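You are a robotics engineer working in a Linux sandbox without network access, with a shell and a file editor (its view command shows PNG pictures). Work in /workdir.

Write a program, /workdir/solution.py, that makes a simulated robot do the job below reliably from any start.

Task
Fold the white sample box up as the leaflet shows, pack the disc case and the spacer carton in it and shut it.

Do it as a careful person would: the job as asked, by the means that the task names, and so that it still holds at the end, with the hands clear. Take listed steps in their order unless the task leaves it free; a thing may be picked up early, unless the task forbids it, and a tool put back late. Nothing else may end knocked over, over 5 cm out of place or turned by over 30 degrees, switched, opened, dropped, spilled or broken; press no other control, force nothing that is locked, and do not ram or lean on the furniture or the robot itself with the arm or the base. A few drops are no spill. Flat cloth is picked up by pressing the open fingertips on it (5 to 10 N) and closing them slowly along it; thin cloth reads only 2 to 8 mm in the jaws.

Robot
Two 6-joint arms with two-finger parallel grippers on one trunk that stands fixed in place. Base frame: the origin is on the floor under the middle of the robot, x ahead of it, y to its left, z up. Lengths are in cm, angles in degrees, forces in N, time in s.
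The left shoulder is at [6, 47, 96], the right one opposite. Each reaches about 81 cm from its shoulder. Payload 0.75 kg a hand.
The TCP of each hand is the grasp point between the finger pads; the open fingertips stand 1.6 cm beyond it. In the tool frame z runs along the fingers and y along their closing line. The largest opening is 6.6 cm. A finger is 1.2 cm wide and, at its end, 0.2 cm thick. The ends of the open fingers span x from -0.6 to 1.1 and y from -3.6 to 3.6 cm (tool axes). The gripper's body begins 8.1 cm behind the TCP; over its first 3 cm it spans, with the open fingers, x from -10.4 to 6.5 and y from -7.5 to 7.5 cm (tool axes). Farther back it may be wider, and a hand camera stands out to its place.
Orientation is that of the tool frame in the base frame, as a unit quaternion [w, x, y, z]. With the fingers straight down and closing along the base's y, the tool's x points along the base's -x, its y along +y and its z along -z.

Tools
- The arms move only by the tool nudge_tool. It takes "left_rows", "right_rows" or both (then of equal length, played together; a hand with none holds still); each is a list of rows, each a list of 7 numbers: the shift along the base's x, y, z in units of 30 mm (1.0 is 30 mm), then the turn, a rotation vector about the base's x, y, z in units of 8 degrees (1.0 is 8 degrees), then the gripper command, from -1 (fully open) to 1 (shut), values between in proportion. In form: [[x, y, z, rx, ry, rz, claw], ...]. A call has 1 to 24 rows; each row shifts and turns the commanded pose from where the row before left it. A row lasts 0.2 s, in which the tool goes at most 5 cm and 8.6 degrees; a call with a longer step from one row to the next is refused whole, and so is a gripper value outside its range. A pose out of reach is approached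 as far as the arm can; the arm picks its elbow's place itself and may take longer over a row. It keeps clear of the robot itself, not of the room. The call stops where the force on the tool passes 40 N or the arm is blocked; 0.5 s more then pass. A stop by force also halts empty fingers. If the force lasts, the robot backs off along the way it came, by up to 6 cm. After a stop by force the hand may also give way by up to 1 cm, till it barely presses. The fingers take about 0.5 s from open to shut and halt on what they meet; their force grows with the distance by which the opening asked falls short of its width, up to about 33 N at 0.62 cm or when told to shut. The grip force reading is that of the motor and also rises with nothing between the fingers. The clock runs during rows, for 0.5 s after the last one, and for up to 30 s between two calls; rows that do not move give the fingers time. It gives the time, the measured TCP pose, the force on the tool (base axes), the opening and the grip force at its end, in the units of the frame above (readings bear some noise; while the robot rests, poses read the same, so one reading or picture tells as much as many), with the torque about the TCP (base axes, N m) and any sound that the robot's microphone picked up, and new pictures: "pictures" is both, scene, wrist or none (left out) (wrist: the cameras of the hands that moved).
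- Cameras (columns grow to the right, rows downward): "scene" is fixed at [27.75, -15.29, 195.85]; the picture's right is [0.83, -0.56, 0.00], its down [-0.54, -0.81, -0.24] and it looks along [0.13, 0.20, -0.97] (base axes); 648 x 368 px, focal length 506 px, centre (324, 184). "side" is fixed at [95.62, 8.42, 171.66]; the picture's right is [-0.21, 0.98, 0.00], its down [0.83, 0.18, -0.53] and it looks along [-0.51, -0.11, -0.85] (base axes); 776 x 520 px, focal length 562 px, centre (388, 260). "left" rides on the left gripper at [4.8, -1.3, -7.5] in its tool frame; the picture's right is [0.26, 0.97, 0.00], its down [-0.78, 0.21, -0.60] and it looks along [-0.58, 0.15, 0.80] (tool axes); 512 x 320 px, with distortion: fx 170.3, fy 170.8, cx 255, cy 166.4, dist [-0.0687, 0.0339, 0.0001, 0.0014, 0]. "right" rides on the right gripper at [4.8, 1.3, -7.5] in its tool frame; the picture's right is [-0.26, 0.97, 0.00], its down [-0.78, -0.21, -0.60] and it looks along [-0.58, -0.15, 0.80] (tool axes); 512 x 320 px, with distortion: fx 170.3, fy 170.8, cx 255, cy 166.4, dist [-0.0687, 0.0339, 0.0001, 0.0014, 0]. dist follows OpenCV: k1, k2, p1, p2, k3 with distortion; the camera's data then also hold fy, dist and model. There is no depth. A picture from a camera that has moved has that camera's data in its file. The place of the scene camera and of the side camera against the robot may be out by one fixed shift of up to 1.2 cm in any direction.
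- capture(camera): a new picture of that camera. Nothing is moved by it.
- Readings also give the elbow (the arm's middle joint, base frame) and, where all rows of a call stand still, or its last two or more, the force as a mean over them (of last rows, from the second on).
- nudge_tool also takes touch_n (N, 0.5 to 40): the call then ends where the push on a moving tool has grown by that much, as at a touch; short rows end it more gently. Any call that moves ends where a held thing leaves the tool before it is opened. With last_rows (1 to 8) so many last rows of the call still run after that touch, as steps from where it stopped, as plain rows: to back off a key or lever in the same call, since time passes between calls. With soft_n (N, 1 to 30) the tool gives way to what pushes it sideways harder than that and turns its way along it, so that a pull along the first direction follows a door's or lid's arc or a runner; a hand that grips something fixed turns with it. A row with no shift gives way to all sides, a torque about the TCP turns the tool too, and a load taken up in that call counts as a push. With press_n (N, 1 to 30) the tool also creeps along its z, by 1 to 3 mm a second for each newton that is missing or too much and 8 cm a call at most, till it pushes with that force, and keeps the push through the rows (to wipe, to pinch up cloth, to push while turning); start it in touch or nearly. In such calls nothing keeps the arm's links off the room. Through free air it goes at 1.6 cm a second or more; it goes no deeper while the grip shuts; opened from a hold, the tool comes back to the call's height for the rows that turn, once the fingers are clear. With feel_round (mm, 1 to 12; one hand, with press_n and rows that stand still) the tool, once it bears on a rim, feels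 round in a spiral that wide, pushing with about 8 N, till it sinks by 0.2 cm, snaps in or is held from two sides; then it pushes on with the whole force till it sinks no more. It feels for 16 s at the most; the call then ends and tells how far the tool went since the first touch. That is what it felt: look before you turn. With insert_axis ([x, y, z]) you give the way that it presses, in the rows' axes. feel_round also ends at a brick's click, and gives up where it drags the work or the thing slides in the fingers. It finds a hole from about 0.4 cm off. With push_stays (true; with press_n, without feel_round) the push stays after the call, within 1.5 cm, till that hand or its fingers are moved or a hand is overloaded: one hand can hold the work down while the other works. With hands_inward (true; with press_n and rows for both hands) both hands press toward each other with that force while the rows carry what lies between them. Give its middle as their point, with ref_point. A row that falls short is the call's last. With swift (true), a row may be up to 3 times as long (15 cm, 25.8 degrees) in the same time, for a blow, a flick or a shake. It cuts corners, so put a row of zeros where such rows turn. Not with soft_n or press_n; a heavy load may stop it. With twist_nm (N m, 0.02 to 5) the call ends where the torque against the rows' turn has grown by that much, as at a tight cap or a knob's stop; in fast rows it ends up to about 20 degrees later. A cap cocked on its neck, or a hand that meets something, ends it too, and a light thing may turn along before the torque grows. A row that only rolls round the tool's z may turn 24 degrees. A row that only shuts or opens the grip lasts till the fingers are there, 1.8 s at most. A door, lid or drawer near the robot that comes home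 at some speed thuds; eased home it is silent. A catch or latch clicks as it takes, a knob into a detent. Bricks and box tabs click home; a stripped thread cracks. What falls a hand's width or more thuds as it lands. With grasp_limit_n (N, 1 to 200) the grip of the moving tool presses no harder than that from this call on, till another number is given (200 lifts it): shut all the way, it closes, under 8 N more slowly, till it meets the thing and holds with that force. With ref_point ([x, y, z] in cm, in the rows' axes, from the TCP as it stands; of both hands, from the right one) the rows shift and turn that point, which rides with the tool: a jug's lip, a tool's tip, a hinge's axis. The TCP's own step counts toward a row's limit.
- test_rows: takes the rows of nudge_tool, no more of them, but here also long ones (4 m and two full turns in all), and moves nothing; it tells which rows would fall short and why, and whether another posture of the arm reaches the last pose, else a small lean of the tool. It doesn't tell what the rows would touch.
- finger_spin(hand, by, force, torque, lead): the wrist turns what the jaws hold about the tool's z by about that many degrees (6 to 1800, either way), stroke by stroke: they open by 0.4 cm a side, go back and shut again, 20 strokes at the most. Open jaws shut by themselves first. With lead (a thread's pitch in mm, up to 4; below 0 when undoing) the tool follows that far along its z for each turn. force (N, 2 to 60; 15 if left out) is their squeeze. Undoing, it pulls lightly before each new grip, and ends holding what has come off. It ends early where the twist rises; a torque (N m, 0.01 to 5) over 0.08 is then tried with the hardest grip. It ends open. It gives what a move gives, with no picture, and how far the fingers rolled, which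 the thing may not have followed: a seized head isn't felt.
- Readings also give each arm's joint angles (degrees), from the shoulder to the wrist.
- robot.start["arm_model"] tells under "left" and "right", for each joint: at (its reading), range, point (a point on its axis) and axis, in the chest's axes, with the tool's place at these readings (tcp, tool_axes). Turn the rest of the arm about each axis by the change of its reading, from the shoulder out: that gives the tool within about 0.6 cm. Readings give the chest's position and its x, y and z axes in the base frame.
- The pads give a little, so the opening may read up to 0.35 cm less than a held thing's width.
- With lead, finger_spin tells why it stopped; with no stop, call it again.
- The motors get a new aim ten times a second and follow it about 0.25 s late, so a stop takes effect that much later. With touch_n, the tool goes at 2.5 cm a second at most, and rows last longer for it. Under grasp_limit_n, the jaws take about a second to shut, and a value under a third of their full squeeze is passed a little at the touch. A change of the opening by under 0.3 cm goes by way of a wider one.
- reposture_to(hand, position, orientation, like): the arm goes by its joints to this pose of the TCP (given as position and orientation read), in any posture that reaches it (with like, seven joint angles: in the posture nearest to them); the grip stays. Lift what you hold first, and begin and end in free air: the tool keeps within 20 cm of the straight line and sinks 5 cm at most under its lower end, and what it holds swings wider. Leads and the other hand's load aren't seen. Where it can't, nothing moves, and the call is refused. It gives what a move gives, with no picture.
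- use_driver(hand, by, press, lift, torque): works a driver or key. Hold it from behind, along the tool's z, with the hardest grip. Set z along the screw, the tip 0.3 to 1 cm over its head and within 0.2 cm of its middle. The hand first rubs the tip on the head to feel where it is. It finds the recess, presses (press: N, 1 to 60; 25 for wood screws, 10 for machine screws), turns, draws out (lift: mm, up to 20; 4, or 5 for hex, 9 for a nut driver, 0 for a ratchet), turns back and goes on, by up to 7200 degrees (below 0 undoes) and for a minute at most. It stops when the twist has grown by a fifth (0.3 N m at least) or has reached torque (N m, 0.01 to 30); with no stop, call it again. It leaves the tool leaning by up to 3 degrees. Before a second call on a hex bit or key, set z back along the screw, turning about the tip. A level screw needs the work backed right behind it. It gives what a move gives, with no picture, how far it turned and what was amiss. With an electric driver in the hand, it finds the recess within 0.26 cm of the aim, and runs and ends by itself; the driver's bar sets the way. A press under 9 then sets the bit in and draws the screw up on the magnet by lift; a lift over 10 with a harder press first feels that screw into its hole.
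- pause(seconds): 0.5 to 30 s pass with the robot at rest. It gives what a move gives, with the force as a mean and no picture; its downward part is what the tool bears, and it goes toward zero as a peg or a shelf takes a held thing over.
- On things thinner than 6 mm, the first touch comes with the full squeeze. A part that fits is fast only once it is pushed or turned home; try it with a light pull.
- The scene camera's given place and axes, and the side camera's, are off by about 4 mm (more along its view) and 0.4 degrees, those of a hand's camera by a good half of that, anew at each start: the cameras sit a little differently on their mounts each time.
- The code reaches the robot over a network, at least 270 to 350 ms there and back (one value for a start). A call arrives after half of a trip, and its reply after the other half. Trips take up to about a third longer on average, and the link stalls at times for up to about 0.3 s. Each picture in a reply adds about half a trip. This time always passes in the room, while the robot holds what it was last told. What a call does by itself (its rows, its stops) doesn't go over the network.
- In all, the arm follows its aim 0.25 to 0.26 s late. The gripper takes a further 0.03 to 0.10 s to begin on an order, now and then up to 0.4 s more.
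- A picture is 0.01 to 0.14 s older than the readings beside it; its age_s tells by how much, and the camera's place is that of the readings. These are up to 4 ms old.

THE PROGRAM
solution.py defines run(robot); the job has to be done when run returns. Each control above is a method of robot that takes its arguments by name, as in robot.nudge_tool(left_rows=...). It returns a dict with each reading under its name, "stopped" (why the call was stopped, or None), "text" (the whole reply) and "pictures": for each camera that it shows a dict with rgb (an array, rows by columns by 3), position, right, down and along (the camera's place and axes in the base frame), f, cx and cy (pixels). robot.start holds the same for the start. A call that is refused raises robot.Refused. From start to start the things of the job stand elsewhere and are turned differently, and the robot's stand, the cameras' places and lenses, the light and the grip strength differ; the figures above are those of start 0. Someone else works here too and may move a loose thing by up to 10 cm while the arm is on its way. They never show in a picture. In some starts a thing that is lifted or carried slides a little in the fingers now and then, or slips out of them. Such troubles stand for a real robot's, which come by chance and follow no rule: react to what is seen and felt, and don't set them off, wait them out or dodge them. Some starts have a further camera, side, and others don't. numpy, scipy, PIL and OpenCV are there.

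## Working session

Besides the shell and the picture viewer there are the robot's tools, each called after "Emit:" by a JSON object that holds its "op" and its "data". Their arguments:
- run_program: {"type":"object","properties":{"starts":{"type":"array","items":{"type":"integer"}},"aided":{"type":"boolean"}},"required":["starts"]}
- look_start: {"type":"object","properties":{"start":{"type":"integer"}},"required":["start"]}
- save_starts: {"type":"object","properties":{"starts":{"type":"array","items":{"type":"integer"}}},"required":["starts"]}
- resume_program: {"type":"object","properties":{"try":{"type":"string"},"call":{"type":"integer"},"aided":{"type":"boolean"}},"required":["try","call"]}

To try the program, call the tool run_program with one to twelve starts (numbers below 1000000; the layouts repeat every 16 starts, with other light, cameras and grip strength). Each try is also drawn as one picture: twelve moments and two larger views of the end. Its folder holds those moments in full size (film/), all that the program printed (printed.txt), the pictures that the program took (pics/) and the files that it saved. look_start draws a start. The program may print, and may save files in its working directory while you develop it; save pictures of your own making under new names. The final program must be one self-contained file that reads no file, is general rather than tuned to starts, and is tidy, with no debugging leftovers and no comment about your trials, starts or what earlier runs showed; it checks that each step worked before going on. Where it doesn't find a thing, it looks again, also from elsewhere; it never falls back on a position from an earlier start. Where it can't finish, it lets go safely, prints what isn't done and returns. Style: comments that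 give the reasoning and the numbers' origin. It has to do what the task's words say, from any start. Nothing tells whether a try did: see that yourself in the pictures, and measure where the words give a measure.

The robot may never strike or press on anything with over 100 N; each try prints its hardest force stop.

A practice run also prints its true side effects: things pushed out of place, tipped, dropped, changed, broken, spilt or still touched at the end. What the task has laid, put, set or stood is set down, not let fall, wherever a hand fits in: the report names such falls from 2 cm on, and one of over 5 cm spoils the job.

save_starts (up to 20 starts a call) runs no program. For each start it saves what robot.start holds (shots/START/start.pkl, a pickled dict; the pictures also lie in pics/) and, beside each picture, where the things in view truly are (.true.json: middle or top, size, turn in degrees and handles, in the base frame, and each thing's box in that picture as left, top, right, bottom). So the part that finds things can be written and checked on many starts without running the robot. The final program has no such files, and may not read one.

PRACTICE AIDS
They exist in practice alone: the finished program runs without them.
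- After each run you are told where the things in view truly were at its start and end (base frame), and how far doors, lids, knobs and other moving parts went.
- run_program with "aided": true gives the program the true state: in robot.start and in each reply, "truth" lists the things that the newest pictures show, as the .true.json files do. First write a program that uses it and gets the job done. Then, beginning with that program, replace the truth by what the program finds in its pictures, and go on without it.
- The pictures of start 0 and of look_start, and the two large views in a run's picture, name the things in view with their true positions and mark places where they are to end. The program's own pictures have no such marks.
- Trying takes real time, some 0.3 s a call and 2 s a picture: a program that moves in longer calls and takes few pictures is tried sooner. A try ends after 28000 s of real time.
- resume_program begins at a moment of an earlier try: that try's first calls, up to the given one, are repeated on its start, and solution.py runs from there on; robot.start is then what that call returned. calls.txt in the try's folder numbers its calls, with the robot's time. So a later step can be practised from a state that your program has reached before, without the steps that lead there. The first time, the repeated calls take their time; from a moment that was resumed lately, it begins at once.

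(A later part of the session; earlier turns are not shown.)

```bash
cd /workdir; cat src/f_plan.py src/g_ways.py
```

```text
# ---------------------------------------------------------------- planning

# The gripper as balls: centre (tool axes, from the point between the fingertips) and radius.
BODY = np.array([(0, 4.9, -12, 2.8), (0, -4.9, -12, 2.8), (0, 0, -12.5, 3.2), (-8.3, 0, -12.9, 3.2),
                 (-4, 0, -14, 3), (4.4, 0, -9.8, 2.3), (0, 0, -17, 3.5), (0, 0, -22, 4)])
FINGERS = np.array([(0, s * 0.6 * r, z, r) for s in (1, -1) for z, r in ((-0.7, 0.6), (-3, 1.2), (-6.5, 1.9))])
RADII = np.r_[FINGERS[:, 3], BODY[:, 3], 3.5, 3.5, 3.5, 4.5]      # the last four: forearm and elbow
IS_BODY = slice(len(FINGERS), len(FINGERS) + len(BODY))
DOWN = frame(-EZ, EY)


def hand_balls(p, R, gap):
    """Centres of the balls of fingers and gripper, for one pose or an array of them."""
    apart = np.r_[np.sign(FINGERS[:, 1]), np.zeros(len(BODY))][:, None] * EY / 2
    local = np.vstack([FINGERS, BODY])[:, :3] + apart * np.asarray(gap)[..., None, None]
    return p[..., None, :] + local @ np.swapaxes(R, -1, -2)


def arm_balls(hand, elbow):
    wrist = hand[..., -1:, :]
    return np.concatenate([hand, wrist + (elbow[..., None, :] - wrist) * vec(0.25, 0.5, 0.75, 1)[:, None]], -2)


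def between(a, b):
    """The least clearance between two arms, each given as the centres of its balls."""
    distance = np.linalg.norm(a[..., :, None, :] - b[..., None, :, :], axis=-1)
    return (distance - RADII[:, None] - RADII).min((-1, -2))


class Solid:
    """A convex obstacle, as the planes (normal, offset) that bound it in its own frame."""

    def __init__(self, planes, centre=np.zeros(3), axes=np.eye(3)):
        planes = np.array(planes, float)
        planes /= np.linalg.norm(planes[:, :3], axis=1)[:, None]
        self.normals = planes[:, :3] @ axes.T
        self.offsets = planes[:, 3] + self.normals @ centre

    @classmethod
    def block(cls, size, centre, axes=np.eye(3)):
        return cls([(*(s * e), half) for e, half in zip(np.eye(3), vec(*size) / 2) for s in (1, -1)], centre, axes)

    def distance(self, points):
        return (points @ self.normals.T - self.offsets).max(-1)


# The robot's own platform, which carries the arms, and the column under it.
TRUNK = {"platform": Solid.block((60, 140, 8), vec(-10, 0, 88)), "column": Solid.block((22, 22, 84), vec(0, 0, 42))}


class Role:
    """The ways in which one hand could do its part of a step.

    Each way is a cost, its settings, and the poses (place, axes, opening) that it passes in the
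    box frame. Ways on which the gripper would meet the table or a standing panel are dropped.
    beside tells a helping hand which of the other hand's poses it has to keep clear of.
    """

    def __init__(self, ways, angles, beside=slice(None, None, 2)):
        self.beside = beside
        p, R, gap = (np.array([[pose[i] for pose in poses] for _, _, poses in ways]) for i in range(3))
        balls, walls = hand_balls(p, R, gap), standing(angles)[::2]
        body, radii = balls[:, :, IS_BODY], RADII[IS_BODY]
        keep = np.flatnonzero((body[..., 2] - radii).min((1, 2)) > 0.6)
        keep = [i for i in keep if not len(walls) or (cdist(body[i].reshape(-1, 3), walls).min(1)
                                                      .reshape(-1, len(radii)) > radii + 0.3).all()]
        self.p, self.R, self.balls = p[keep], R[keep], balls[keep]
        self.cost = np.array([ways[i][0] for i in keep], float)
        self.settings = [ways[i][1] for i in keep]


class Planner(Rig):
    """Chooses hands and postures, and takes the hands there without meeting anything."""

    def __init__(self, robot):
        super().__init__(robot)
        self.solids = dict(TRUNK)
        self.table = None       # the part of its top that has been seen, as a Solid

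    def clearance(self, balls, radii=RADII, ignore=()):
        return np.min([(solid.distance(balls) - radii).min(-1) for name, solid in self.solids.items() if name not in ignore], 0)

    def options(self, hand, role, box, least, ignore):
        """The ways that this hand can take with the box at that place: index, cost and balls."""
        arm, (B, c) = self.arms[hand], box
        q, elbow, reach = arm.ik(role.p @ B.T + c, B @ role.R)
        q = q - arm.error
        low = np.maximum(arm.limits[:, 0] + 0.12, [-9, -9, -9, -9, 0.3, -9])    # a straight wrist is singular
        # What is to spare, in cm; a radian at a joint counts as 12.
        spare = np.minimum(reach - 0.7, 12 * np.minimum(q - low, arm.limits[:, 1] - 0.12 - q).min(-1)).min(-1)
        index = np.flatnonzero((spare > least) & (np.abs(np.diff(q, axis=1)).max((1, 2), initial=0) < 2))
        balls = arm_balls(role.balls[index] @ B.T + c, elbow[index])
        spare = np.minimum(spare[index], self.clearance(balls, ignore=ignore).min(-1, initial=99) - 0.8)
        # A finger that presses on the blank needs the table under it.
        over = -self.table.distance(balls[:, :, [0, 3]]).min(-1)
        spare = np.minimum(spare, np.where(role.p[index, :, 2] < 0.5, over, 99).min(-1, initial=99))
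        cost = role.cost[index] + 3 * np.exp(-spare / 2) + 0.2 * np.abs(q[index, :, 3]).mean(1)
        order = [i for i in np.argsort(cost) if spare[i] > least]
        return index[order], cost[order], balls[order]

    def plan(self, roles, box=None, least=0.0, ignore=()):
        """The cheapest (hand, settings) for each role, or None. One hand takes the first role. The
        other one takes the rest, and keeps still at each one's last pose while the first works."""
        box, found = box or self.tracker.box(), []
        for worker, helper in (HANDS, HANDS[::-1]):
            index, cost, balls = self.options(worker, roles[0], box, least, ignore)
            helps = [self.options(helper, role, box, least, ignore) for role in roles[1:] if len(index)]
            for i in range(min(len(index), 12 if helps else 1) if all(len(h[0]) for h in helps) else 0):
                total, chosen = cost[i], [(worker, roles[0].settings[index[i]])]
                for role, (index2, cost2, balls2) in zip(roles[1:], helps):
                    apart = between(balls[i, None, role.beside], balls2[:60, -1:]).min(1)
                    costs = np.where(apart > 1.5, cost2[:60] + 3 * np.exp(1 - apart / 2), np.inf)
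                    total += costs.min()
                    chosen.append((helper, role.settings[index2[costs.argmin()]]))
                if total < np.inf:
                    found.append((total, chosen))
        return min(found, key=lambda f: f[0])[1] if found else None

    def world(self, p=None, R=None, opening=None, load=None):
        """A waypoint given in the box frame, in the base frame."""
        B, c = self.tracker.box()
        return (None if p is None else c + B @ p, None if R is None else B @ R, opening, None if load is None else B @ load)

    def local(self, hand):
        B, c = self.tracker.box()
        p, R = self.arms[hand].pose()
        return (p - c) @ B, B.T @ R

    def go(self, hand, *way, **options):
        self.move(hand, *(self.world(*point) for point in way), **options)

    def balls(self, hand, q):
        arm = self.arms[hand]
        p, R, _, points = arm.links(q + arm.error)
        return arm_balls(hand_balls(p, R, arm.gap), points[2])

    def travel(self, hand, p, R, opening=None, margin=0.0):
        """Goes to a pose by the joints, with shoulder and elbow drawn up as far as is needed to
        pass everything. margin is room for what the hand holds."""
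        arm, other = self.arms[hand], HANDS[hand == "left"]
        goal, _, reach = arm.ik(p, R)
        if reach < 0:
            raise Failed("a pose is out of the %s arm's reach" % hand)
        goal, first = goal - arm.error, arm.goal
        B, c = self.tracker.box()
        walls, partner = standing(self.tracker.angles()) @ B.T + c, self.balls(other, self.arms[other].q)
        radii, routes = RADII + margin * (np.arange(len(RADII)) < len(FINGERS)), []
        for lift, tuck in ((0, 0), (0.12, 0), (0.25, 0), (0.45, 0.2), (0.7, 0.4), (0.5, 0.7), (1, 0.8), (1.2, 0.4)):
            bump = vec(0, -lift, tuck, 0, 0, 0)
            corners = [first, first + bump, goal + bump, goal]
            route = np.vstack([np.linspace(a, b, int(np.abs(b - a).max() / 0.09) + 2)[1:]
                               for a, b in zip(corners, corners[1:]) if np.abs(b - a).max() > 0] or [goal])
            balls = np.array([self.balls(hand, q) for q in [first, *route]])
            room = np.min([self.clearance(balls, radii), between(balls, partner) - 1, (balls[..., 2] - radii).min(1) - TABLE - 1.5,
                           [(cdist(b, walls).min(1, initial=99) - radii).min() for b in balls]], 0)
            legal = (route > arm.limits[:, 0]).all() and (route < arm.limits[:, 1]).all()
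            lack = max(0, min(room[0] - 0.2, room[-1] - 0.2, 2.5) - room.min())
            routes.append((lack + 9 * (not legal), len(routes), route))
            if legal and not lack:
                break
        opening = arm.opening if opening is None else opening
        self.play(hand, [arm.lead_to(q, opening, np.zeros(3)) for q in min(routes)[2]] + arm.lead_to_rest(), carrying=margin > 0)

    def park(self, *hands):
        """High beside its own shoulder, a hand is out of the cameras' and the other hand's way."""
        for hand in hands:
            arm = self.arms[hand]
            p = arm.shoulder + vec(21, -8 * np.sign(arm.shoulder[1]), 9)
            if np.linalg.norm(arm.pose()[0] - p) > 3:
                self.travel(hand, p, DOWN, OPEN)

# ---------------------------------------------------------------- the hands' poses at the box

SIDES = ("left side", "right side")
EARS = tuple(f"{side} {end} ear" for end in ("back", "front") for side in ("left", "right"))
LID_FLAPS = ("tuck", "left wing", "right wing")
HOVER = 7.0
HELD = 85       # a side is held at this angle while its ear is folded: past 92 the ear scrapes the blank
# For each kind of flap: its depth, where along its hinge it has that depth, and how far inside
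# the hinge the planted fingertip stands (for the inner wall: on the narrow top of the wall).
EDGES = {"side": (5.11, np.arange(-7, 7.1, 1.75), 1.05), "inner": (4.94, (0,), 0.4),
         "wing": (4.32, np.arange(20.5, 28.6, 2), 1.2), "tuck": (4.31, np.arange(-6, 6.1, 2), 1.2)}


def edge_of(flap):
    return EDGES[flap.split()[-1]]


def straddle(flap, settings, inset, tilt, gap, lift=0.0):
    """The pose with one fingertip planted inset inside a flap's hinge, and the other one a gap
    away toward the flap, raised by the angle tilt."""
    along, lean, flip = settings
    _, hinge, out, _ = PANELS[flap]
    axis = cross(out, EZ)
    planted = hinge * (1 - np.abs(axis)) + along * np.abs(axis) - inset * out + (CARD / 2 + lift) * EZ
    R = rot(axis, tilt) @ rot(out, lean) @ frame(-EZ, flip * out)
    corner = 0.48 * R[:, 0] * -np.sign(R[2, 0]) if lean else 0      # a leaning tip stands on its corner
    return planted + flip * R[:, 1] * gap / 2 - corner, R, gap


def straddle_role(flap, angles):
    _, spots, inset = edge_of(flap)
    stations = (inset, 0, OPEN, HOVER), (inset, 0, OPEN), (inset, 20, 6), (inset, 40, 5), (5.5, 0, OPEN), (5.5, 42, 4), (4, 42, 3)
    return Role([(0.1 * abs(along - np.mean(spots)) + 0.2 * abs(lean), s, [straddle(flap, s, *at) for at in stations])
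                 for along in spots for lean in (0, -8, 8) for flip in (1, -1) for s in [(along, lean, flip)]], angles)


def pinch_pose(settings, angles, lift=0.0):
    """The fingers on both faces of an upright flap, 2.2 cm down from its edge."""
    flap, along, lean, flip = settings
    (depth, _, _), (_, hinge, out, _), (M, t) = edge_of(flap), PANELS[flap], fold(angles)[flap]
    axis = np.abs(cross(out, EZ))
    p = M @ (hinge * (1 - axis) + along * axis + (depth - 2.2) * out) + t
    return p + lift * EZ, M @ rot(EZ, lean) @ frame(-out, flip * EZ)


def pinch_role(flaps, angles):
    """Pinches near the box's middle come first; they keep 3 cm off the ends of a flap's edge."""
    ways = []
    for flap in flaps:
        middle = np.mean(edge_of(flap)[1])
        for along in middle + (vec(-2.5, 0, 2.5) if "wing" in flap else vec(-5, -2.5, 0, 2.5, 5)):
            for s in [(flap, along, lean, flip) for lean in (0, -15, 15, -30, 30) for flip in (1, -1)]:
                poses = [(*pinch_pose(s, angles, lift), 3) for lift in (5, 0)]
                ways.append((abs(s[2]) / 20 + np.linalg.norm(poses[1][0]) / 8, s, poses))
    return Role(ways, angles)


def hold_role(spots, gap, angles):
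    """Both fingertips pressed on the blank at one of the spots (x, y, cost)."""
    ways = []
    for x, y, cost in spots:
        for yaw in range(0, 360, 30):
            for lean in (0, -18, 18, -33, 33):
                R = rot(EZ, yaw) @ rot(EY, lean) @ DOWN
                p = vec(x, y, CARD + 0.48 * abs(R[2, 0]))
                fingers = hand_balls(p, R, gap)[:len(FINGERS)]
                if (cdist(fingers, standing(angles)).min(1, initial=9) > FINGERS[:, 3] + 0.5).all():
                    ways.append((cost + abs(lean) / 30, (p, R, gap), [(p + HOVER * EZ, R, gap), (p, R, gap)]))
    return Role(ways, angles)


def against(point, normal, R, top):
    """The pose in which the shut fingers, tips near point, just touch a panel through that point
    from the side that its normal points to. The panel ends at the height top."""
    corners = np.array([(x, y, 0) for x in (-0.48, 0.48) for y in (-0.24, 0.24)]) @ R.T
    flanks = np.array([(x, y, -1) for x in (-0.35, 0.22) for y in (-0.39, 0.39)]) @ R.T
    rims = corners + flanks * ((top - point[2] - corners[:, 2]) / flanks[:, 2]).clip(0)[:, None]
    return point - normal * (np.vstack([corners, rims]) @ normal).min(), R, 0.0


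def ear_pose(ear, R, side, angle, lift=0.0):
    """The shut fingers on the outer face of an ear that is folded by angle."""
    M, t = fold({PANELS[ear][0]: side, ear: angle})[ear]
    _, hinge, out, _ = PANELS[ear]
    point, top = (M @ vec(np.sign(hinge[0]) * x, hinge[1] + 3.7 * out[1], 0) + t for x in (12.5, 14.07))
    p, R, gap = against(point, -M[:, 2], R, top[2])
    return p + lift * EZ, R, gap


def ear_role(ear, angles):
    ways = []
    for lean, toward in [(0, 0)] + [(lean, toward) for lean in (15, 28) for toward in range(0, 360, 45)]:
        for yaw in range(0, 360, 60):
            R = rot(rot(EZ, toward) @ EX, lean) @ rot(EZ, yaw) @ DOWN
            stations = (-60, 4), (-60, 0), (0, 0), (45, 0), (90, 0), (150, 0), (70, 4)
            ways.append((lean / 12, R, [ear_pose(ear, R, HELD, *at) for at in stations]))
    return Role(ways, angles)


def front_pose(settings, u, z, tilt, gap):
    """The outer fingertip u in front of the front wall's hinge at the height z, with the hand
    leaning outward by tilt, so that the inner fingertip is the higher one."""
    along, lean, flip = settings
    R = rot(EX, tilt) @ rot(EY, lean) @ frame(-EZ, flip * EY)
    return vec(along, -9.15 - u, z + 0.48 * abs(R[2, 0])) + flip * R[:, 1] * gap / 2, R, gap


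def spoke(radius, angle, side=0.0):
    """A point (u, z) on the front wall's outer face, or side farther out, when it stands at angle."""
    c, s = np.cos(np.radians(angle)), np.sin(np.radians(angle))
    return radius * vec(c, s) + (CARD / 2 + side) * vec(s, -c) + vec(0, CARD / 2)


def front_pinch(settings, angle, lift=0.0):
    """The shut fingers on the standing inner wall, which is a handle on the front wall."""
    tilt = np.radians(0.75 * angle)
    u, z = spoke(5.78, angle, -CARD / 2) + 2.7 * vec(-np.sin(tilt), np.cos(tilt))
    return front_pose(settings, u, z + lift, -np.degrees(tilt), 0)


def front_lift(settings, angle):
    """The outer finger as a ramp under the front wall. Its face stands at 63 degrees, so up to
    that angle it carries the wall's end, and from there on the fingertip does."""
    u, z = spoke(4.2, angle) if angle > 63 else spoke(5.9, angle) - np.interp(angle, (10, 45), (0.6, 1.7)) * vec(0.45, 0.89)
    return front_pose(settings, u, max(z, 0.35), 32, OPEN)


def front_roll(settings, angle):
    """The outer fingertip on the front wall, and the inner one on the inner wall when that has
    been rolled over by angle (180: home). The two hinges act like one between them. The front
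    wall is kept short of upright at first, lest it get between sides that still lean outward."""
    front, lever = np.interp(angle, (130, 165), (84, 90)), np.interp(angle, (110, 150), (3.4, 4.0))
    c, s = np.cos(np.radians(angle)), np.sin(np.radians(angle))
    inner = spoke(5.55, front, -np.interp(angle, (140, 180), (0.35, 0.84))) + lever * vec(-s, c) + CARD / 2 * vec(c, s)
    tilt = np.interp(angle, (75, 85, 110, 130), (32, 27, 14, 0))
    u, z = spoke(inner[1] + (inner[0] - 0.5) * np.tan(np.radians(tilt)), front)
    gap = (u - inner[0]) / np.cos(np.radians(tilt))
    return front_pose(settings, u, inner[1] - gap * np.sin(np.radians(tilt)), tilt, gap)


def front_settings():
    """Only in the middle can the inner finger pass between the ears."""
    return [(abs(lean) / 8, (0, lean, flip)) for lean in (0, -10, 10, -20, 20) for flip in (1, -1)]


def raise_role(angles):
    return Role([(cost, s, [front_pinch(s, 0, 5), front_pinch(s, 0), front_pinch(s, 20), front_pinch(s, 42)])
                 for cost, s in front_settings()], angles)


def front_role(angles):
    return Role([(cost, s, [front_pose(s, 7, HOVER, 32, OPEN), front_pose(s, 7, 0.4, 32, OPEN), front_lift(s, 45), front_lift(s, 90),
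                            front_roll(s, 120), front_roll(s, 180), front_pose(s, 1, HOVER, 0, 3)]) for cost, s in front_settings()], angles)


def latch_role(angles):
    """The shut fingers on the top of the rolled wall, with their flat ends across it."""
    ways = []
    for x in (-7, -5.5, 5.5, 7):
        for lean in (0, 15, 28, 40):
            for across in (0, -15, 15):
                for flip in (1, -1):
                    R = rot(EX, across) @ rot(EY, lean * np.sign(x)) @ frame(-EZ, flip * EX)
                    p = vec(x, -8.7, 5.39 + 0.24 * abs(R[2, 1]) + 0.3 * abs(R[2, 0]))
                    ways.append((lean / 25 + abs(across) / 15, (p, R), [(p + 4 * EZ, R, 0), (p, R, 0)]))
    return Role(ways, angles, slice(-2, -1))


def make_roles():
    """For each step, in the leaflet's order, what it asks of one hand or of two."""
    angles, roles = dict.fromkeys(SIDES, 90), {}
    for side in SIDES:
        roles[side] = [straddle_role(side, {**angles, side: 0})]
    for ear in EARS:
        roles[ear] = [ear_role(ear, angles), pinch_role([PANELS[ear][0]], angles)]
        angles[ear] = 85
    roles["inner"] = [straddle_role("inner", angles)]
    on_floor = hold_role([(x, y, abs(y - 3.5)) for x in (-2, 0, 2) for y in (2.5, 4, 5.5)], 2.0, angles)
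    roles["raise"] = [raise_role(angles), on_floor]
    roles["front"] = [front_role(angles), on_floor, latch_role(angles)]
    angles.update(front=90, top=90, inner=90)
    for flap in LID_FLAPS:
        roles[flap] = [straddle_role(flap, angles)]
        angles[flap] = 95
    return roles
```

```bash
cd /workdir; cat src/h_fold.py
```

```text
# ---------------------------------------------------------------- folding

PRESS = 24.0     # a planted fingertip holds about half of this sideways


def peak_for(rest):
    """A crease springs back to five eighths of the angle that it was bent to, less 4 degrees. Its
    friction also keeps it at any angle up to 15 degrees short of that."""
    return (rest + 4) / 0.625


class Folder(Planner):
    """The steps that fold the blank."""

    def __init__(self, robot):
        super().__init__(robot)
        self.roles = make_roles()
        self.todo = list(self.roles)
        self.set = {}       # the angles to which flaps have sprung back

    def choose(self, step):
        """Hands and settings for a step. If none will do, the box is moved to where some will."""
        for _ in range(4):
            plan = self.plan(self.roles[step])
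            if plan:
                self.park(*(hand for hand in HANDS if hand not in dict(plan)))
                return plan
            self.relocate([step] + [other for other in self.todo if other != step and other in self.roles])
        raise Failed("no hand reaches the %s" % step)

    def handles(self):
        return [flap for flap in SIDES + LID_FLAPS if self.tracker.angles()[flap] > 60]

    def find_place(self, steps, pinch):
        """The nearest place to which the box can be drawn and where most of the next steps can be
        done: the boxes on the way there, the hand and the settings of its pinch."""
        B, c = self.tracker.box()
        outline = marks(fold(self.tracker.angles()))[0][::3]
        footing = np.array([(x, y, 0) for x in (-5, 5) for y in (-5, 11)])

        def room(box):
            return min(self.clearance(outline @ box[0].T + box[1], 0) - 2, -self.table.distance(footing @ box[0].T + box[1]).max())

        moves = [(x, y, yaw) for x in range(-24, 25, 2) for y in range(-30, 31, 3) for yaw in range(-60, 61, 10)]
        least, best, most = min(0, room((B, c)) - 0.01), None, 0
        for x, y, yaw in sorted(moves, key=lambda m: np.hypot(np.hypot(m[0], m[1]), 0.3 * m[2])):
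            end = rot(EZ, yaw) @ B, c + vec(x, y, 0)
            if not (30 < end[1][0] < 54 and abs(end[1][1]) < 25) or room(end) < 0:
                continue
            if not all(self.plan(self.roles[step], end, 1.0) for step in steps[most::-1]):
                continue
            way = [(rot(EZ, s * yaw) @ B, c + s * vec(x, y, 0)) for s in np.linspace(0, 1, 8)]
            if min(map(room, way)) < least:
                continue
            pinches = []
            for hand in HANDS:
                costs = np.full((len(way), len(pinch.cost)), np.inf)
                for row, box in zip(costs, way):
                    index, cost, _ = self.options(hand, pinch, box, 0, ())
                    row[index] = cost
                pinches.append((costs.max(0).min(), hand, costs.max(0).argmin()))
            cost, hand, index = min(pinches)
            if cost < np.inf:
                best, most = (way, hand, pinch.settings[index]), most + 1
                while most < len(steps) and self.plan(self.roles[steps[most]], end, 1.0):
                    most += 1
                if most == len(steps):
                    break
        self.found = most
        return best

    def relocate(self, steps):
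        """Draws the box over the table by one of its upright flaps."""
        place = self.handles() and self.find_place(steps, pinch_role(self.handles(), self.tracker.angles()))
        if not place:
            raise Failed("the box cannot be brought to where a hand reaches the %s" % steps[0])
        way, hand, settings = place
        self.park(HANDS[hand == "left"])
        p, R = self.pinch(hand, settings)
        self.move(hand, *((c + B @ (p + 0.1 * EZ), B @ R) for B, c in way), step=1)
        self.settle(hand, within=0.3)
        self.note("drawn", hand, self.found)
        self.tracker.put(*way[-1])
        self.unpinch(hand, settings)
        self.measure(hand, {settings[0]: (self.tracker.angles()[settings[0]], 3)}, 1.5)

    def pinch(self, hand, settings):
        angles = self.tracker.angles()
        self.approach(hand, *pinch_pose(settings, angles, 5), 3.5)
        self.go(hand, pinch_pose(settings, angles), (None, None, 0), (), (), (), grasp_limit_n=25)
        if not 0.05 < self.arms[hand].gap < 0.6:
            raise Stopped("the fingers missed the %s" % settings[0])
        return pinch_pose(settings, angles)

    def unpinch(self, hand, settings):
        """Leaves a flap as far folded as it will stay; its friction keeps it where it is left."""
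        flap, angles = settings[0], self.tracker.angles()
        if self.set.get(flap, 0) > 75:
            angles[flap] = 89 if flap in SIDES else self.set[flap]
            self.go(hand, (*pinch_pose(settings, angles), None, 0 * EZ), (), step=0.3)
            self.tracker.expect(flap, angles[flap], 2)
        self.go(hand, (*pinch_pose(settings, angles), 3.5), (), pinch_pose(settings, angles, 5))

    def approach(self, hand, p, R, opening):
        """Takes a hand to a pose in free air by the box, and corrects it by its own camera."""
        if np.linalg.norm(self.local(hand)[0] - p) > 3 or np.trace(self.local(hand)[1].T @ R) < 2.8:
            self.travel(hand, *self.world(p, R)[:2], opening)
        self.go(hand, (p, R, opening))
        self.sight(hand, p, R)

    def sight(self, hand, p, R):
        for _ in range(3):
            self.settle(hand, *self.world(p, R)[:2])
            self.look(hand)
            if np.linalg.norm(self.local(hand)[0] - p) < 0.35:
                break

    def measure(self, hand, guesses, slid=0.5):
        """Finds the box again, and the angles of hinges given as name: (guess, spread)."""
        self.tracker.disturb(slid, 3 * slid)
        for hinge, (guess, spread) in guesses.items():
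            self.tracker.expect(hinge, guess, spread)
        if slid > 0.6:
            self.look("scene")
        view = self.look(hand)
        for hinge, (guess, spread) in guesses.items():
            self.tracker.scan(view, hinge, guess, spread)

    def bent(self, flap):
        angles = self.tracker.angles()
        return angles[flap] + (angles["top"] if flap == "inner" else 0)

    def guess(self, flap, angle, spread):
        if flap == "inner":
            return {"inner": (angle, spread)}
        return {flap: (angle, spread)}

    def level(self, hand, flap, pose, tilt):
        """Rolls the pressed hand until the outer fingertip only just bears on the table. The
        torque about the TCP tells how the load is shared. Returns the tilt that was found."""
        arm, axis = self.arms[hand], self.tracker.box()[0] @ cross(PANELS[flap][2], EZ)
        below = False       # whether the outer tip has been felt to bear
        for _ in range(14):
            outer = 0.5 + 100 * axis @ self.reply[hand + "_moment"] / (PRESS * arm.gap)
            below |= outer > 0.3
            if below and outer < 0.3 or tilt < -7:
                break
            tilt += (0.5 if outer > 0.75 else 0.25) if below else -0.7
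            self.go(hand, pose(tilt), ())
        return tilt

    def stroke(self, hand, flap, settings, grip):
        """Plants one fingertip inside the hinge, nips the flap's edge with the other one and rolls
        the hand over the planted tip. Only friction carries the edge. It is scarcest at 14 to 17
        degrees, where the crease begins to yield, so the hand goes slowly there; what little set a
        slipped stroke leaves lets the next one get the fingertip under the edge."""
        arm, (depth, _, inset), angle = self.arms[hand], edge_of(flap), self.bent(flap)
        inset += 0.85 * (flap == "inner" and angle > 6)     # now on the front wall, so that both hinges bend
        span = inset + depth * np.cos(np.radians(angle))
        tilt, wide = -3 if angle < 6 else -0.5, min(OPEN, span + 0.6 + angle / 30)
        grip = np.interp(angle, (6, 25), (grip, 7))

        def pose(tilt, gap=wide, lift=0.0):
            return straddle(flap, settings, inset, tilt, gap, lift)[:2]

        self.approach(hand, *pose(tilt, wide, 1.5 + depth * np.sin(np.radians(angle))), wide)
        self.sight(hand, *pose(tilt, wide, 0.8))
        self.go(hand, pose(tilt), (None, None, None, -np.interp(angle, (6, 25), (PRESS, 14)) * EZ), (), step=0.4)
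        if angle < 6:
            tilt = self.level(hand, flap, pose, tilt)
        self.go(hand, (None, None, span - 1.5), pose(tilt, (span + wide) / 2), pose(tilt, span), (), (), (),
                grasp_limit_n=5 if angle < 6 else grip)
        gap, peak = min(span, arm.gap + 0.1), 0
        self.note("shut", hand, span)
        if angle > 6 or arm.gap > span - 0.8:
            # From about 30 degrees on the edge slides up the finger as the jaws shut.
            while angle > 22 and gap > 1.3 and arm.gap < arm.opening + 0.5:
                gap = max(1.2, min(gap, arm.gap) - 1.2)
                self.go(hand, (*pose(0, gap + 0.6), gap + 0.6), (*pose(0, gap), gap), (), ())
                self.note("gap", hand, gap)
            gap = min(span, arm.gap + 0.1)
            self.go(hand, pose(tilt + 1, gap), pose(tilt + 2.5, gap))
            slow = np.r_[2.5, 2.5, 4, 6, 8, np.arange(10, 18, 0.7)] if angle < 6 else vec(5, 8, 12, 17)
            for tilts in (tilt + slow, (19, 22, 25, 28), (31, 34, 37, 40)):
                self.go(hand, *(pose(t, gap * (1 - 0.05 * (t / 33) ** 2)) for t in tilts), grasp_limit_n=grip)
                self.note("tilt", hand, tilts[-1])
                tilt = tilts[-1]
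                if gap > 2 and self.reply[hand + "_grip_force"] < 3:
                    break
                peak = 120 if gap < 2 else angle + 1.2 * tilt
        gap = arm.gap
        if gap < 2:
            self.go(hand, pose(0, gap), step=1)
            tilt = 0
        self.go(hand, (*pose(tilt, gap), None, 0 * EZ), (*pose(tilt, gap, 0.3), gap + 0.5), (*pose(tilt, gap + 1, 1), min(OPEN, gap + 1.5)),
                (*pose(tilt, OPEN, 2.5), OPEN), pose(0, OPEN, 5.5))
        rest = max(angle, 0.625 * peak - 9 * (1 + 0.5 * (flap == "inner")))
        self.measure(hand, self.guess(flap, rest, 8), 1.0 if peak > 90 else 0.4)

    def overbend(self, hand, flap, settings, peak, seconds=8):
        """Plants one fingertip as far inside the hinge as the jaws allow, and with the other one
        presses the standing flap down toward it. The lever is two thirds of that inset, which
        keeps the hand's tilt under 42 degrees."""
        depth, angle = edge_of(flap)[0], self.bent(flap)
        double = flap == "inner"        # its two hinges act like one between them, above the board
        shift, rise = (0.35, 0.35) if double else (0, 0)
        inset = min(5.0 if double else 5.6, 6.1 - (depth + shift) * np.cos(np.radians(angle)))
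        lever, inward = 0.67 * inset - CARD / 2 - rise, -PANELS[flap][2]
        if inset < depth - 0.3:         # the flap's edge would meet the planted finger
            peak = min(peak, 157)

        def pose(tilt, gap, lift=0.0):
            return straddle(flap, settings, inset + shift, tilt, gap, lift)

        self.approach(hand, *pose(3, OPEN, 6.2))
        self.go(hand, pose(3, OPEN, 0.7))
        self.go(hand, pose(3, OPEN), (None, None, None, -18 * EZ), step=0.4)
        way = []
        for theta in np.radians(np.arange(peak, angle, -6)[::-1]):
            side = CARD / 2 + rise
            x, z = inset + lever * np.cos(theta) + side * np.sin(theta), rise + lever * np.sin(theta) - side * np.cos(theta) - CARD / 2
            help_ = 2 * np.sin(theta) * np.clip((np.degrees(theta) - angle) / 40, 0, 1)
            way.append((*pose(np.degrees(np.arctan2(z, x)), np.hypot(x, z)), help_ * inward - 18 * EZ))
        self.go(hand, *way, (), step=1, grasp_limit_n=200)
        self.note("over", hand, peak)
        self.take(self.robot.pause(seconds=seconds))
        self.note("held", hand, peak)
        self.go(hand, *((*point[:3], -10 * EZ) for point in way[::-2]), (None, None, None, 0 * EZ), step=1)
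        self.go(hand, pose(20, 6.2, 1), pose(3, OPEN, 3), pose(3, OPEN, 6.2), (pose(3, OPEN, 6.5)[0] + 3 * inward,))
        # A side that is laid right over swings its ears outward, as they meet the blank.
        ears = {ear: (np.interp(peak, (140, 165), (0, -35)), 10) for ear in EARS if PANELS[ear][0] == flap}
        self.measure(hand, {**self.guess(flap, max(angle, 0.625 * peak - 9 * (1 + double)), 6), **ears}, 1.0)

    def crease(self, flap, goal):
        """Bends a flap that lies flat until it stays at the angle goal."""
        extra = 0
        for attempt in range(12):
            angle = self.set[flap] = self.bent(flap)
            if angle > goal - 4:
                return
            (hand, settings), = self.choose(flap)
            try:
                if angle < 50:
                    self.stroke(hand, flap, settings, (12, 11, 13, 10)[attempt % 4])
                else:
                    self.overbend(hand, flap, settings, min(178, peak_for(goal) + 8 + 12 * (flap == "inner") + extra))
                    extra += min(4, goal - self.bent(flap))
            except Stopped:
                self.withdraw(hand)
                self.measure(hand, self.guess(flap, angle + 10, 15), 1.5)
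        raise Failed("the %s would not stay folded" % flap)

    def hold(self, hand, p, R, gap):
        """Presses the blank to the table with both fingertips."""
        self.approach(hand, p + HOVER * EZ, R, gap)
        self.go(hand, (p + 0.7 * EZ,))
        self.go(hand, (p,), (None, None, None, -14 * EZ), step=0.4)

    def let_go(self, hand):
        self.go(hand, (None, None, None, 0 * EZ), (self.local(hand)[0] + HOVER * EZ,))

    def push(self, hand, poses, limit=6.0):
        """Follows poses against a resistance. The arm gives way by up to a centimetre for 3 N, so
        the force that it is missing is added as it goes, up to limit."""
        arm = self.arms[hand]
        for pose in poses:
            J = arm.fk(arm.q)[2][:3]
            miss = (arm.target()[0] - arm.pose()[0]) * [1, 1, 0]
            load = arm.load + 0.7 * np.linalg.solve(J / STIFFNESS @ J.T, miss)
            self.move(hand, (*self.world(*pose)[:3], load * min(1, limit / (np.linalg.norm(load) + 1e-9))), step=1)
            self.note("push", hand, np.linalg.norm(arm.load))

    def fold_ear(self, ear, goal=89):
        """One hand pinches the side and presses it down while the other one pushes the ear round."""
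        (hand, R), (holder, settings) = self.choose(ear)
        side, peak = PANELS[ear][0], peak_for(goal) + 6
        if self.in_way(hand, holder, pinch_pose(settings, self.tracker.angles())):
            self.park(hand)
        self.pinch(holder, settings)
        self.go(holder, pinch_pose(settings, {side: HELD}), (None, None, None, -12 * EZ), step=0.3)
        self.tracker.expect(side, HELD, 3)
        for _ in range(3):
            angle = self.tracker.angles()[ear]
            angle = -62 if angle < 20 else angle - 25
            self.approach(hand, *ear_pose(ear, R, HELD, angle, 3.5))
            self.go(hand, *(ear_pose(ear, R, HELD, a) for a in np.arange(angle, 135, 12)))
            self.push(hand, [ear_pose(ear, R, HELD, peak)] * 3, 3)
            self.go(hand, *((*ear_pose(ear, R, HELD, a), 0 * EZ) for a in np.arange(peak, 62, -15)), ear_pose(ear, R, HELD, 65, 4))
            self.measure(hand, {ear: (goal, 7), side: (HELD, 3)}, 0.2)
            if self.tracker.angles()[ear] > goal - 7:
                break
            peak = min(165, peak + goal - self.tracker.angles()[ear])
        else:
            raise Failed("the %s would not stay folded" % ear)
        self.unpinch(holder, settings)

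    def in_way(self, hand, holder, spot):
        arm = self.arms[holder]
        q = arm.ik(*self.world(*spot)[:2])[0] - arm.error
        return between(self.balls(hand, self.arms[hand].q), self.balls(holder, q)) < 9

    def brace(self, step):
        """Chooses both hands for a step and has the second one hold the floor down."""
        (hand, settings), (holder, spot), *rest = self.choose(step)
        if not self.arms[holder].load.any() or np.linalg.norm(self.local(holder)[0] - spot[0]) > 1 or np.trace(self.local(holder)[1].T @ spot[1]) < 2.9:
            for each in HANDS:
                if self.arms[each].load.any():
                    self.let_go(each)
            if self.in_way(hand, holder, spot):
                self.park(hand)
            self.hold(holder, *spot)
        return hand, settings, *rest

    def raise_front(self):
        """Lifts the front wall by the inner wall, so that it stays ajar and a fingertip gets under it."""
        hand, settings = self.brace("raise")
        angle = self.tracker.angles()["front"]
        self.approach(hand, *front_pinch(settings, angle, 4.5)[:2], 4)
        self.go(hand, (*front_pinch(settings, angle)[:2], 4), (None, None, 0), (), (), (), grasp_limit_n=20)
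        self.note("pinched", hand, 0)
        self.go(hand, *(front_pinch(settings, a) for a in np.linspace(angle, 42, 8)), step=0.5)
        self.note("raised", hand, 50)
        self.take(self.robot.pause(seconds=4))
        self.go(hand, *(front_pinch(settings, a) for a in (34, 26, 18)), (None, None, 4), (), (*front_pinch(settings, 18, 4.5)[:2], OPEN))
        self.measure(hand, {"front": (20, 5), "inner": (self.tracker.angles()["inner"] - 5, 5)}, 0.2)

    def lock_front(self):
        """Raises the front wall with the outer finger, then rolls the inner wall over the ears
        with the inner finger and squeezes its tabs into the slots."""
        hand, settings, (helper, (top, R)) = self.brace("front")
        angle = self.tracker.angles()["front"]
        u, z = spoke(5.9, angle)
        self.approach(hand, *front_pose(settings, u + 1.2, z + HOVER, 32, OPEN))
        self.go(hand, front_pose(settings, u + 1.2, max(z - 0.8, 0.5), 32, OPEN))
        self.settle(hand)
        self.note("beside", hand, 0)
        self.go(hand, *(front_lift(settings, a) for a in np.arange(angle - 5, 70, 6)), step=0.7, grasp_limit_n=25)
        self.note("lift", hand, 70)
        self.push(hand, [front_lift(settings, a) for a in (76, 82, 84, 84)], 4)
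        self.push(hand, [front_roll(settings, a) for a in (70, 85, 100, 110, 120, 130, 140, 150, 160, 170, 180)], 4)
        self.go(hand, (None, None, 0), (), (), ())
        self.note("squeezed", hand, 0)
        for hinge, angle in (("front", 90), ("top", 55), ("inner", 124)):
            self.tracker.expect(hinge, angle, 1)
        self.let_go(helper)
        self.approach(helper, top + 3.5 * EZ, R, 0)
        self.go(helper, (top + 0.8 * EZ,))
        self.go(helper, (top,), (None, None, None, -16 * EZ), (), step=0.3)
        self.note("pressed", helper, 0)
        for opening in (0.7, 1.02, 1.35, 1.0, 0.65):
            self.go(hand, (None, None, opening), (), ())
            self.note("open", hand, opening)
        self.go(helper, (None, None, None, -28 * EZ), ())
        self.note("pressed", helper, 0)
        for opening in (1.02, 1.35, 1.0, 0.65):
            self.go(hand, (None, None, opening), (), ())
            self.note("open", hand, opening)
        self.let_go(helper)
        p, R, _ = front_roll(settings, 180)
        self.go(hand, (p, R, None, 0 * EZ), (p, R, 2.6), (), (p + 6 * EZ,), (None, None, OPEN))
        self.measure(hand, {name: (90, 5) for name in ("front", "top", "inner")}, 0.4)
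```

```bash
cd /workdir; cat dev/devlib.py dev/common.py dev/e.py dev/build.sh dev/last.sh dev/head.py dev/mont.py
```

```text
# ================================================================ development only
import pickle, base64, zlib, time
np.set_printoptions(precision=2,suppress=True,linewidth=220)
TN={'front wall':'front','wall top':'top','inner wall':'inner','back wall':'back','lid flap':'tuck','left lid wing':'left wing','right lid wing':'right wing'}
def short(n):
    n=n.replace('white sample box','box').replace('box ',''); return TN.get(n,n)
class Spy:
    """Wraps the robot: keeps truth, counts calls, logs."""
    def __init__(s,robot):
        s.robot=robot; s.start=robot.start; s.Refused=robot.Refused; s.T={}; s.n=0; s.L=[]; s.rig=None; s.note(robot.start)
    def note(s,r):
        for t in r.get('truth') or []: s.T[short(t['name'])]=t
    def __getattr__(s,name):
        f=getattr(s.robot,name)
        def g(**kw):
            r=f(**kw); s.n+=1; s.note(r)
            if name!='capture':
                extra=[x for x in r['text'].split('\n') if not x.startswith(('left_','right_','chest','t:','stops so far','right joints','left joints'))]
                if extra: print('   #%d'%s.n,' | '.join(extra)[:260])
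                if s.rig: s.L.append(dict(n=s.n,name=name,r={k:v for k,v in r.items() if k not in('pictures','text','truth')},hands=[h for h in HANDS if h+'_rows' in kw or kw.get('hand')==h],
                    arms={h:dict(aim=a.aim,goal=a.goal,heading=a.heading,load=a.load,error=a.error) for h,a in s.rig.arms.items()}))
            return r
        return g
    def dump(s): pickle.dump((s.start.get('arm_model'),s.L),open('log.pkl','wb'))
    def angles(s): return {k:t['now'] for k,t in s.T.items() if 'now' in t}
def fmt(d,lim=0.7): return ' '.join('%s=%.0f'%(''.join(w[0] for w in k.split()).upper() if ' ' in k else k,v) for k,v in d.items() if abs(v)>lim)
def W(g,*p):
    B,c=g.tracker.box(); return c+B@vec(*p)
def inbox(g,p):
    B,c=g.tracker.box(); return (p-c)@B
def rep(g,h,tag=''):
    a=g.arms[h]; B,c=g.tracker.box(); p,R=a.pose(); T=g.robot.T.get('box')
    print('#%d'%g.robot.n,tag,h[0],'tip',inbox(g,p),'miss',(p-a.target()[0])@B,'F',(a.force@B).round(1),'gap',a.gap,g.reply[h+'_grip_force'],fmt(g.robot.angles()),T and (T['centre'][:2],T['yaw'],T['tilt']))
def truth_angles(g,sd=1.):
    for k,v in g.robot.angles().items():
        if k in HINGES: g.tracker.expect(k,v,sd if abs(v)>.5 else .2)
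def truth_box(g):
    T=g.robot.T['box']; g.tracker.x[:4]=[*T['centre'][:2],74,np.radians(T['yaw'])]
def draw(g,view,name):
    im=view.rgb[...,::-1].astype('u1'); im=cv2.resize(im,None,fx=2,fy=2,interpolation=cv2.INTER_CUBIC); uv,found,_=g.tracker.last
    for u,f in zip(uv,found): cv2.circle(im,(int(u[0]*2+1),int(u[1]*2+1)),1,(0,200,0) if f else (0,0,255),-1)
    cv2.imwrite(name+'.jpg',im)
def begin(robot,cls=None):
    spy=Spy(robot); cls=cls or Rig
    if 'STATE' in globals() and robot.start['t']>0:
        d,spy.n,T=dec(pickle.loads(zlib.decompress(base64.b64decode(STATE))),{}); g=cls.__new__(cls); g.__dict__.update(d); g.robot=spy; spy.T={**T,**spy.T}; g.resumed=True; g.__dict__.setdefault('set',{}); g.roles=make_roles(); [a.__dict__.setdefault('sure',True) for a in g.arms.values()]
    else: g=cls(spy); g.resumed=False
    spy.rig=g; return g
def save(g,name,quiet=False):
    r=g.robot; d={k:v for k,v in g.__dict__.items() if k not in('robot','roles')}; d['reply']={k:v for k,v in d['reply'].items() if k not in('pictures','truth')}
    open('state_%s.pkl'%name,'wb').write(dumps((d,r.n,r.T))); quiet or print('STATE',name,'call',r.n)
def enc(o,memo):
    if type(o).__name__ in('Arm','Tracker','Item','Solid') :
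        if id(o) not in memo: memo[id(o)]=m={'__cls__':type(o).__name__}; m.update({k:enc(v,memo) for k,v in o.__dict__.items()})
        return memo[id(o)]
    if isinstance(o,dict): return {k:enc(v,memo) for k,v in o.items()}
    if isinstance(o,(list,tuple)): return type(o)(enc(v,memo) for v in o)
    return o
def dec(o,memo):
    if isinstance(o,dict) and '__cls__' in o:
        if id(o) not in memo:
            c=globals()[o['__cls__']]; memo[id(o)]=m=c.__new__(c); m.__dict__.update({k:dec(v,memo) for k,v in o.items() if k!='__cls__'})
        return memo[id(o)]
    if isinstance(o,dict): return {k:dec(v,memo) for k,v in o.items()}
    if isinstance(o,(list,tuple)): return type(o)(dec(v,memo) for v in o)
    return o
def dumps(o): return pickle.dumps(enc(o,{}))
_look=Rig.look
def look(g,camera,*a,**k):
    arm=g.arms.get(camera); p0=arm and inbox(g,arm.pose()[0]); T=g.tracker
    v=_look(g,camera,*a,**k); draw(g,v,'v%03d%s'%(g.robot.n,camera[0]))
    if g.__dict__.get('quiet'): pass
    elif arm: print('   look#%d'%g.robot.n,camera[0],'%.2f %d'%g.fit,'moved',inbox(g,arm.pose()[0])-p0,'mount',T.x[T.at[camera]][:3],'%.2f'%np.trace(T.P[T.at[camera],T.at[camera]])**.5)
    else: print('   look#%d'%g.robot.n,camera,'%.2f %d'%g.fit,T.x[:3],np.degrees(T.x[3]).round(1))
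    return v
Rig.look=look
def note(g,tag,h,v):
    a=g.arms[h]; B,c=g.tracker.box()
    print('   #%d %s %.1f'%(g.robot.n,tag,v),'gap %.2f g%.0f'%(a.gap,g.reply[h+'_grip_force']),'F',(a.force@B).round(0),'miss',(a.pose()[0]-a.target()[0])@B,fmt(g.robot.angles()))
Folder.note=note
USE_TRUTH=True
_measure=Folder.measure
def measure(g,hand,guesses,*a,**k):
    _measure(g,hand,guesses,*a,**k); A=g.tracker.angles(); T=g.robot.angles(); b=g.robot.T.get('box')
    print('#%d measured'%g.robot.n,*['%s guess %.0f seen %.1f+-%.1f true %.1f;'%(n,v[0],A[n],np.degrees(g.tracker.P[g.tracker.index(n),g.tracker.index(n)]**.5),T.get(n,-99)) for n,v in guesses.items()],'fit %.2f %d'%g.fit,b and 'box off %s %.1f'%(g.tracker.x[:2]-b['centre'][:2],np.degrees(g.tracker.x[3])-b['yaw']))
    if USE_TRUTH:
        for n in HINGES:
            if n in T and abs(T[n]-A[n])>3: g.tracker.expect(n,T[n],1.5)
    save(g,str(g.robot.n),True)
Folder.measure=measure
_choose=Folder.choose
def choose(g,*roles,**k):
    r=_choose(g,*roles,**k); print('#%d chose'%g.robot.n,*[(h,s if isinstance(s,tuple) and np.isscalar(s[1]) else (s[0],-s[1][:,2],s[1][:,1]) if isinstance(s,tuple) else (-s[:,2],s[:,1])) for h,s in r]); return r
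Folder.choose=choose
def calib(g,h,pts):
    a=g.arms[h]; rng=np.random.default_rng(0); other=HANDS[h=='left']; g.park(other)
    for x,y in pts:
        Rs=[rot(EZ,rng.uniform(-180,180))@DOWN@rot(EY,rng.uniform(5,30)) for i in range(40)]; p=vec(x,y,rng.uniform(5,9))
        role=Role([(rng.uniform(0,3),R,[(p,R,OPEN)]) for R in Rs],{}); i=g.options(h,role,g.tracker.box(),1,())[0]
        if len(i): g.travel(h,*g.world(p,role.settings[i[0]])[:2],OPEN); g.look(h)
def truth_things(g):
    for n,size in (('disc case',(12.8,5.4,2.3)),('spacer carton',(11.5,5,2.2)),('leaflet',(42,19.3,26.5))):
        t=g.robot.T.get(n)
        if t: g.solids[n]=Solid.block(size,vec(*t['centre']),rot(EZ,t['yaw']))
def setup(robot,cls):
    g=begin(robot,cls); g.quiet=1
    if not g.resumed:
        truth_box(g); g.table=Solid([(-1,0,0,-24)]); g.park(*HANDS); g.look('scene')
        truth_things(g)
        calib(g,'left',[(0,14),(8,10),(-6,10),(0,25),(0,0)]); calib(g,'right',[(0,-14),(8,-10),(-6,-10),(0,0),(-5,5)]); save(g,'cal')
    truth_things(g); return g

import builtins
_lines=[]
def print(*a):
    _lines.append(' '.join(map(str,a)))
def flush(n=3):
    open('out.txt','w').write('\n'.join(_lines)+'\n'); builtins.print('\n'.join(l[:200] for l in _lines[-n:]))
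def run(robot):
    g=setup(robot,Folder)
    try:
        (h,s),=g.plan([pinch_role(['right side'],g.tracker.angles())]); g.let_go('left'); g.park(HANDS[h=='left']); g.pinch(h,s); g.unpinch(h,s)
        g.lock_front(); g.todo.remove('front'); save(g,'front')
    except Failed as e: print('FAILED',e)
    finally: g.robot.dump(); flush(1)
#!/bin/bash
# build.sh [statefile]
cd /workdir; cat src/[a-y]_*.py dev/devlib.py dev/common.py dev/e.py > solution.py
if [ -n "$1" ]; then python -c "
import sys,zlib,base64
print('STATE=%r'%base64.b64encode(zlib.compress(open(sys.argv[1],'rb').read())).decode())" $1 >> solution.py; fi
python -c "import ast;ast.parse(open('solution.py').read())"
#!/bin/bash
cd /workdir; d=$(ls -dt runs/* | head -1); echo $d; cat $d/out.txt | sed 's/np.float64//g; s/array//g; s/  */ /g' | cut -c1-${1:-200}
import glob,pickle,json,sys
for f in sorted(glob.glob('/workdir/src/[a-y]_*.py')): exec(compile(open(f).read(),f,'exec'))
np.set_printoptions(precision=2,suppress=True,linewidth=200)
def start(s): return pickle.load(open(f'/workdir/shots/{s}/start.pkl','rb'))
def truth(s):
    T={}
    for c in start(s)['pictures']:
        for t in json.load(open(f'/workdir/shots/{s}/pics/000_{c}.true.json'))['things']: T[t['name']]=t
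    return T
def load_state(path,cls=None):
    src=open('/workdir/dev/devlib.py').read(); a=src.index('def dec('); b=src.index('def dumps'); exec(src[a:b],globals())
    d,n,T=dec(pickle.load(open(path,'rb')),{}); cls=cls or Folder; g=cls.__new__(cls); g.__dict__.update(d); g.T=T; return g
def load_view(png):
    j=json.load(open(png[:-4]+'.json')); j['rgb']=cv2.imread(png)[...,::-1]; return View(png[:-4].split('_')[-1],j)
def drawfit(g,view,name,k=2):
    im=cv2.resize(view.rgb[...,::-1].astype('u1'),None,fx=k,fy=k,interpolation=cv2.INTER_CUBIC); uv,found,_=g.tracker.last
    for u,f in zip(uv,found): cv2.circle(im,(int((u[0]+.5)*k),int((u[1]+.5)*k)),1,(0,200,0) if f else (0,0,255),-1)
    cv2.imwrite(name,im)
import sys,cv2,glob,numpy as np,os
# usage: mont.py cols scale gain files...
cols=int(sys.argv[1]); sc=float(sys.argv[2]); gam=float(sys.argv[3]); fs=sys.argv[4:]
ims=[]
for f in fs:
    im=cv2.imread(f); im=(255*(im/255.)**gam).astype(np.uint8)
    im=cv2.resize(im,None,fx=sc,fy=sc,interpolation=cv2.INTER_CUBIC if sc>1 else cv2.INTER_AREA)
    cv2.putText(im,os.path.basename(f)[:-4],(4,14),0,.5,(0,0,255),1); ims.append(im)
h=max(i.shape[0] for i in ims); w=max(i.shape[1] for i in ims)
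ims=[cv2.copyMakeBorder(i,0,h-i.shape[0],0,w-i.shape[1],cv2.BORDER_CONSTANT) for i in ims]
while len(ims)%cols: ims.append(ims[0]*0)
cv2.imwrite('/workdir/dev/a.png',np.vstack([np.hstack(ims[j:j+cols]) for j in range(0,len(ims),cols)]))
```

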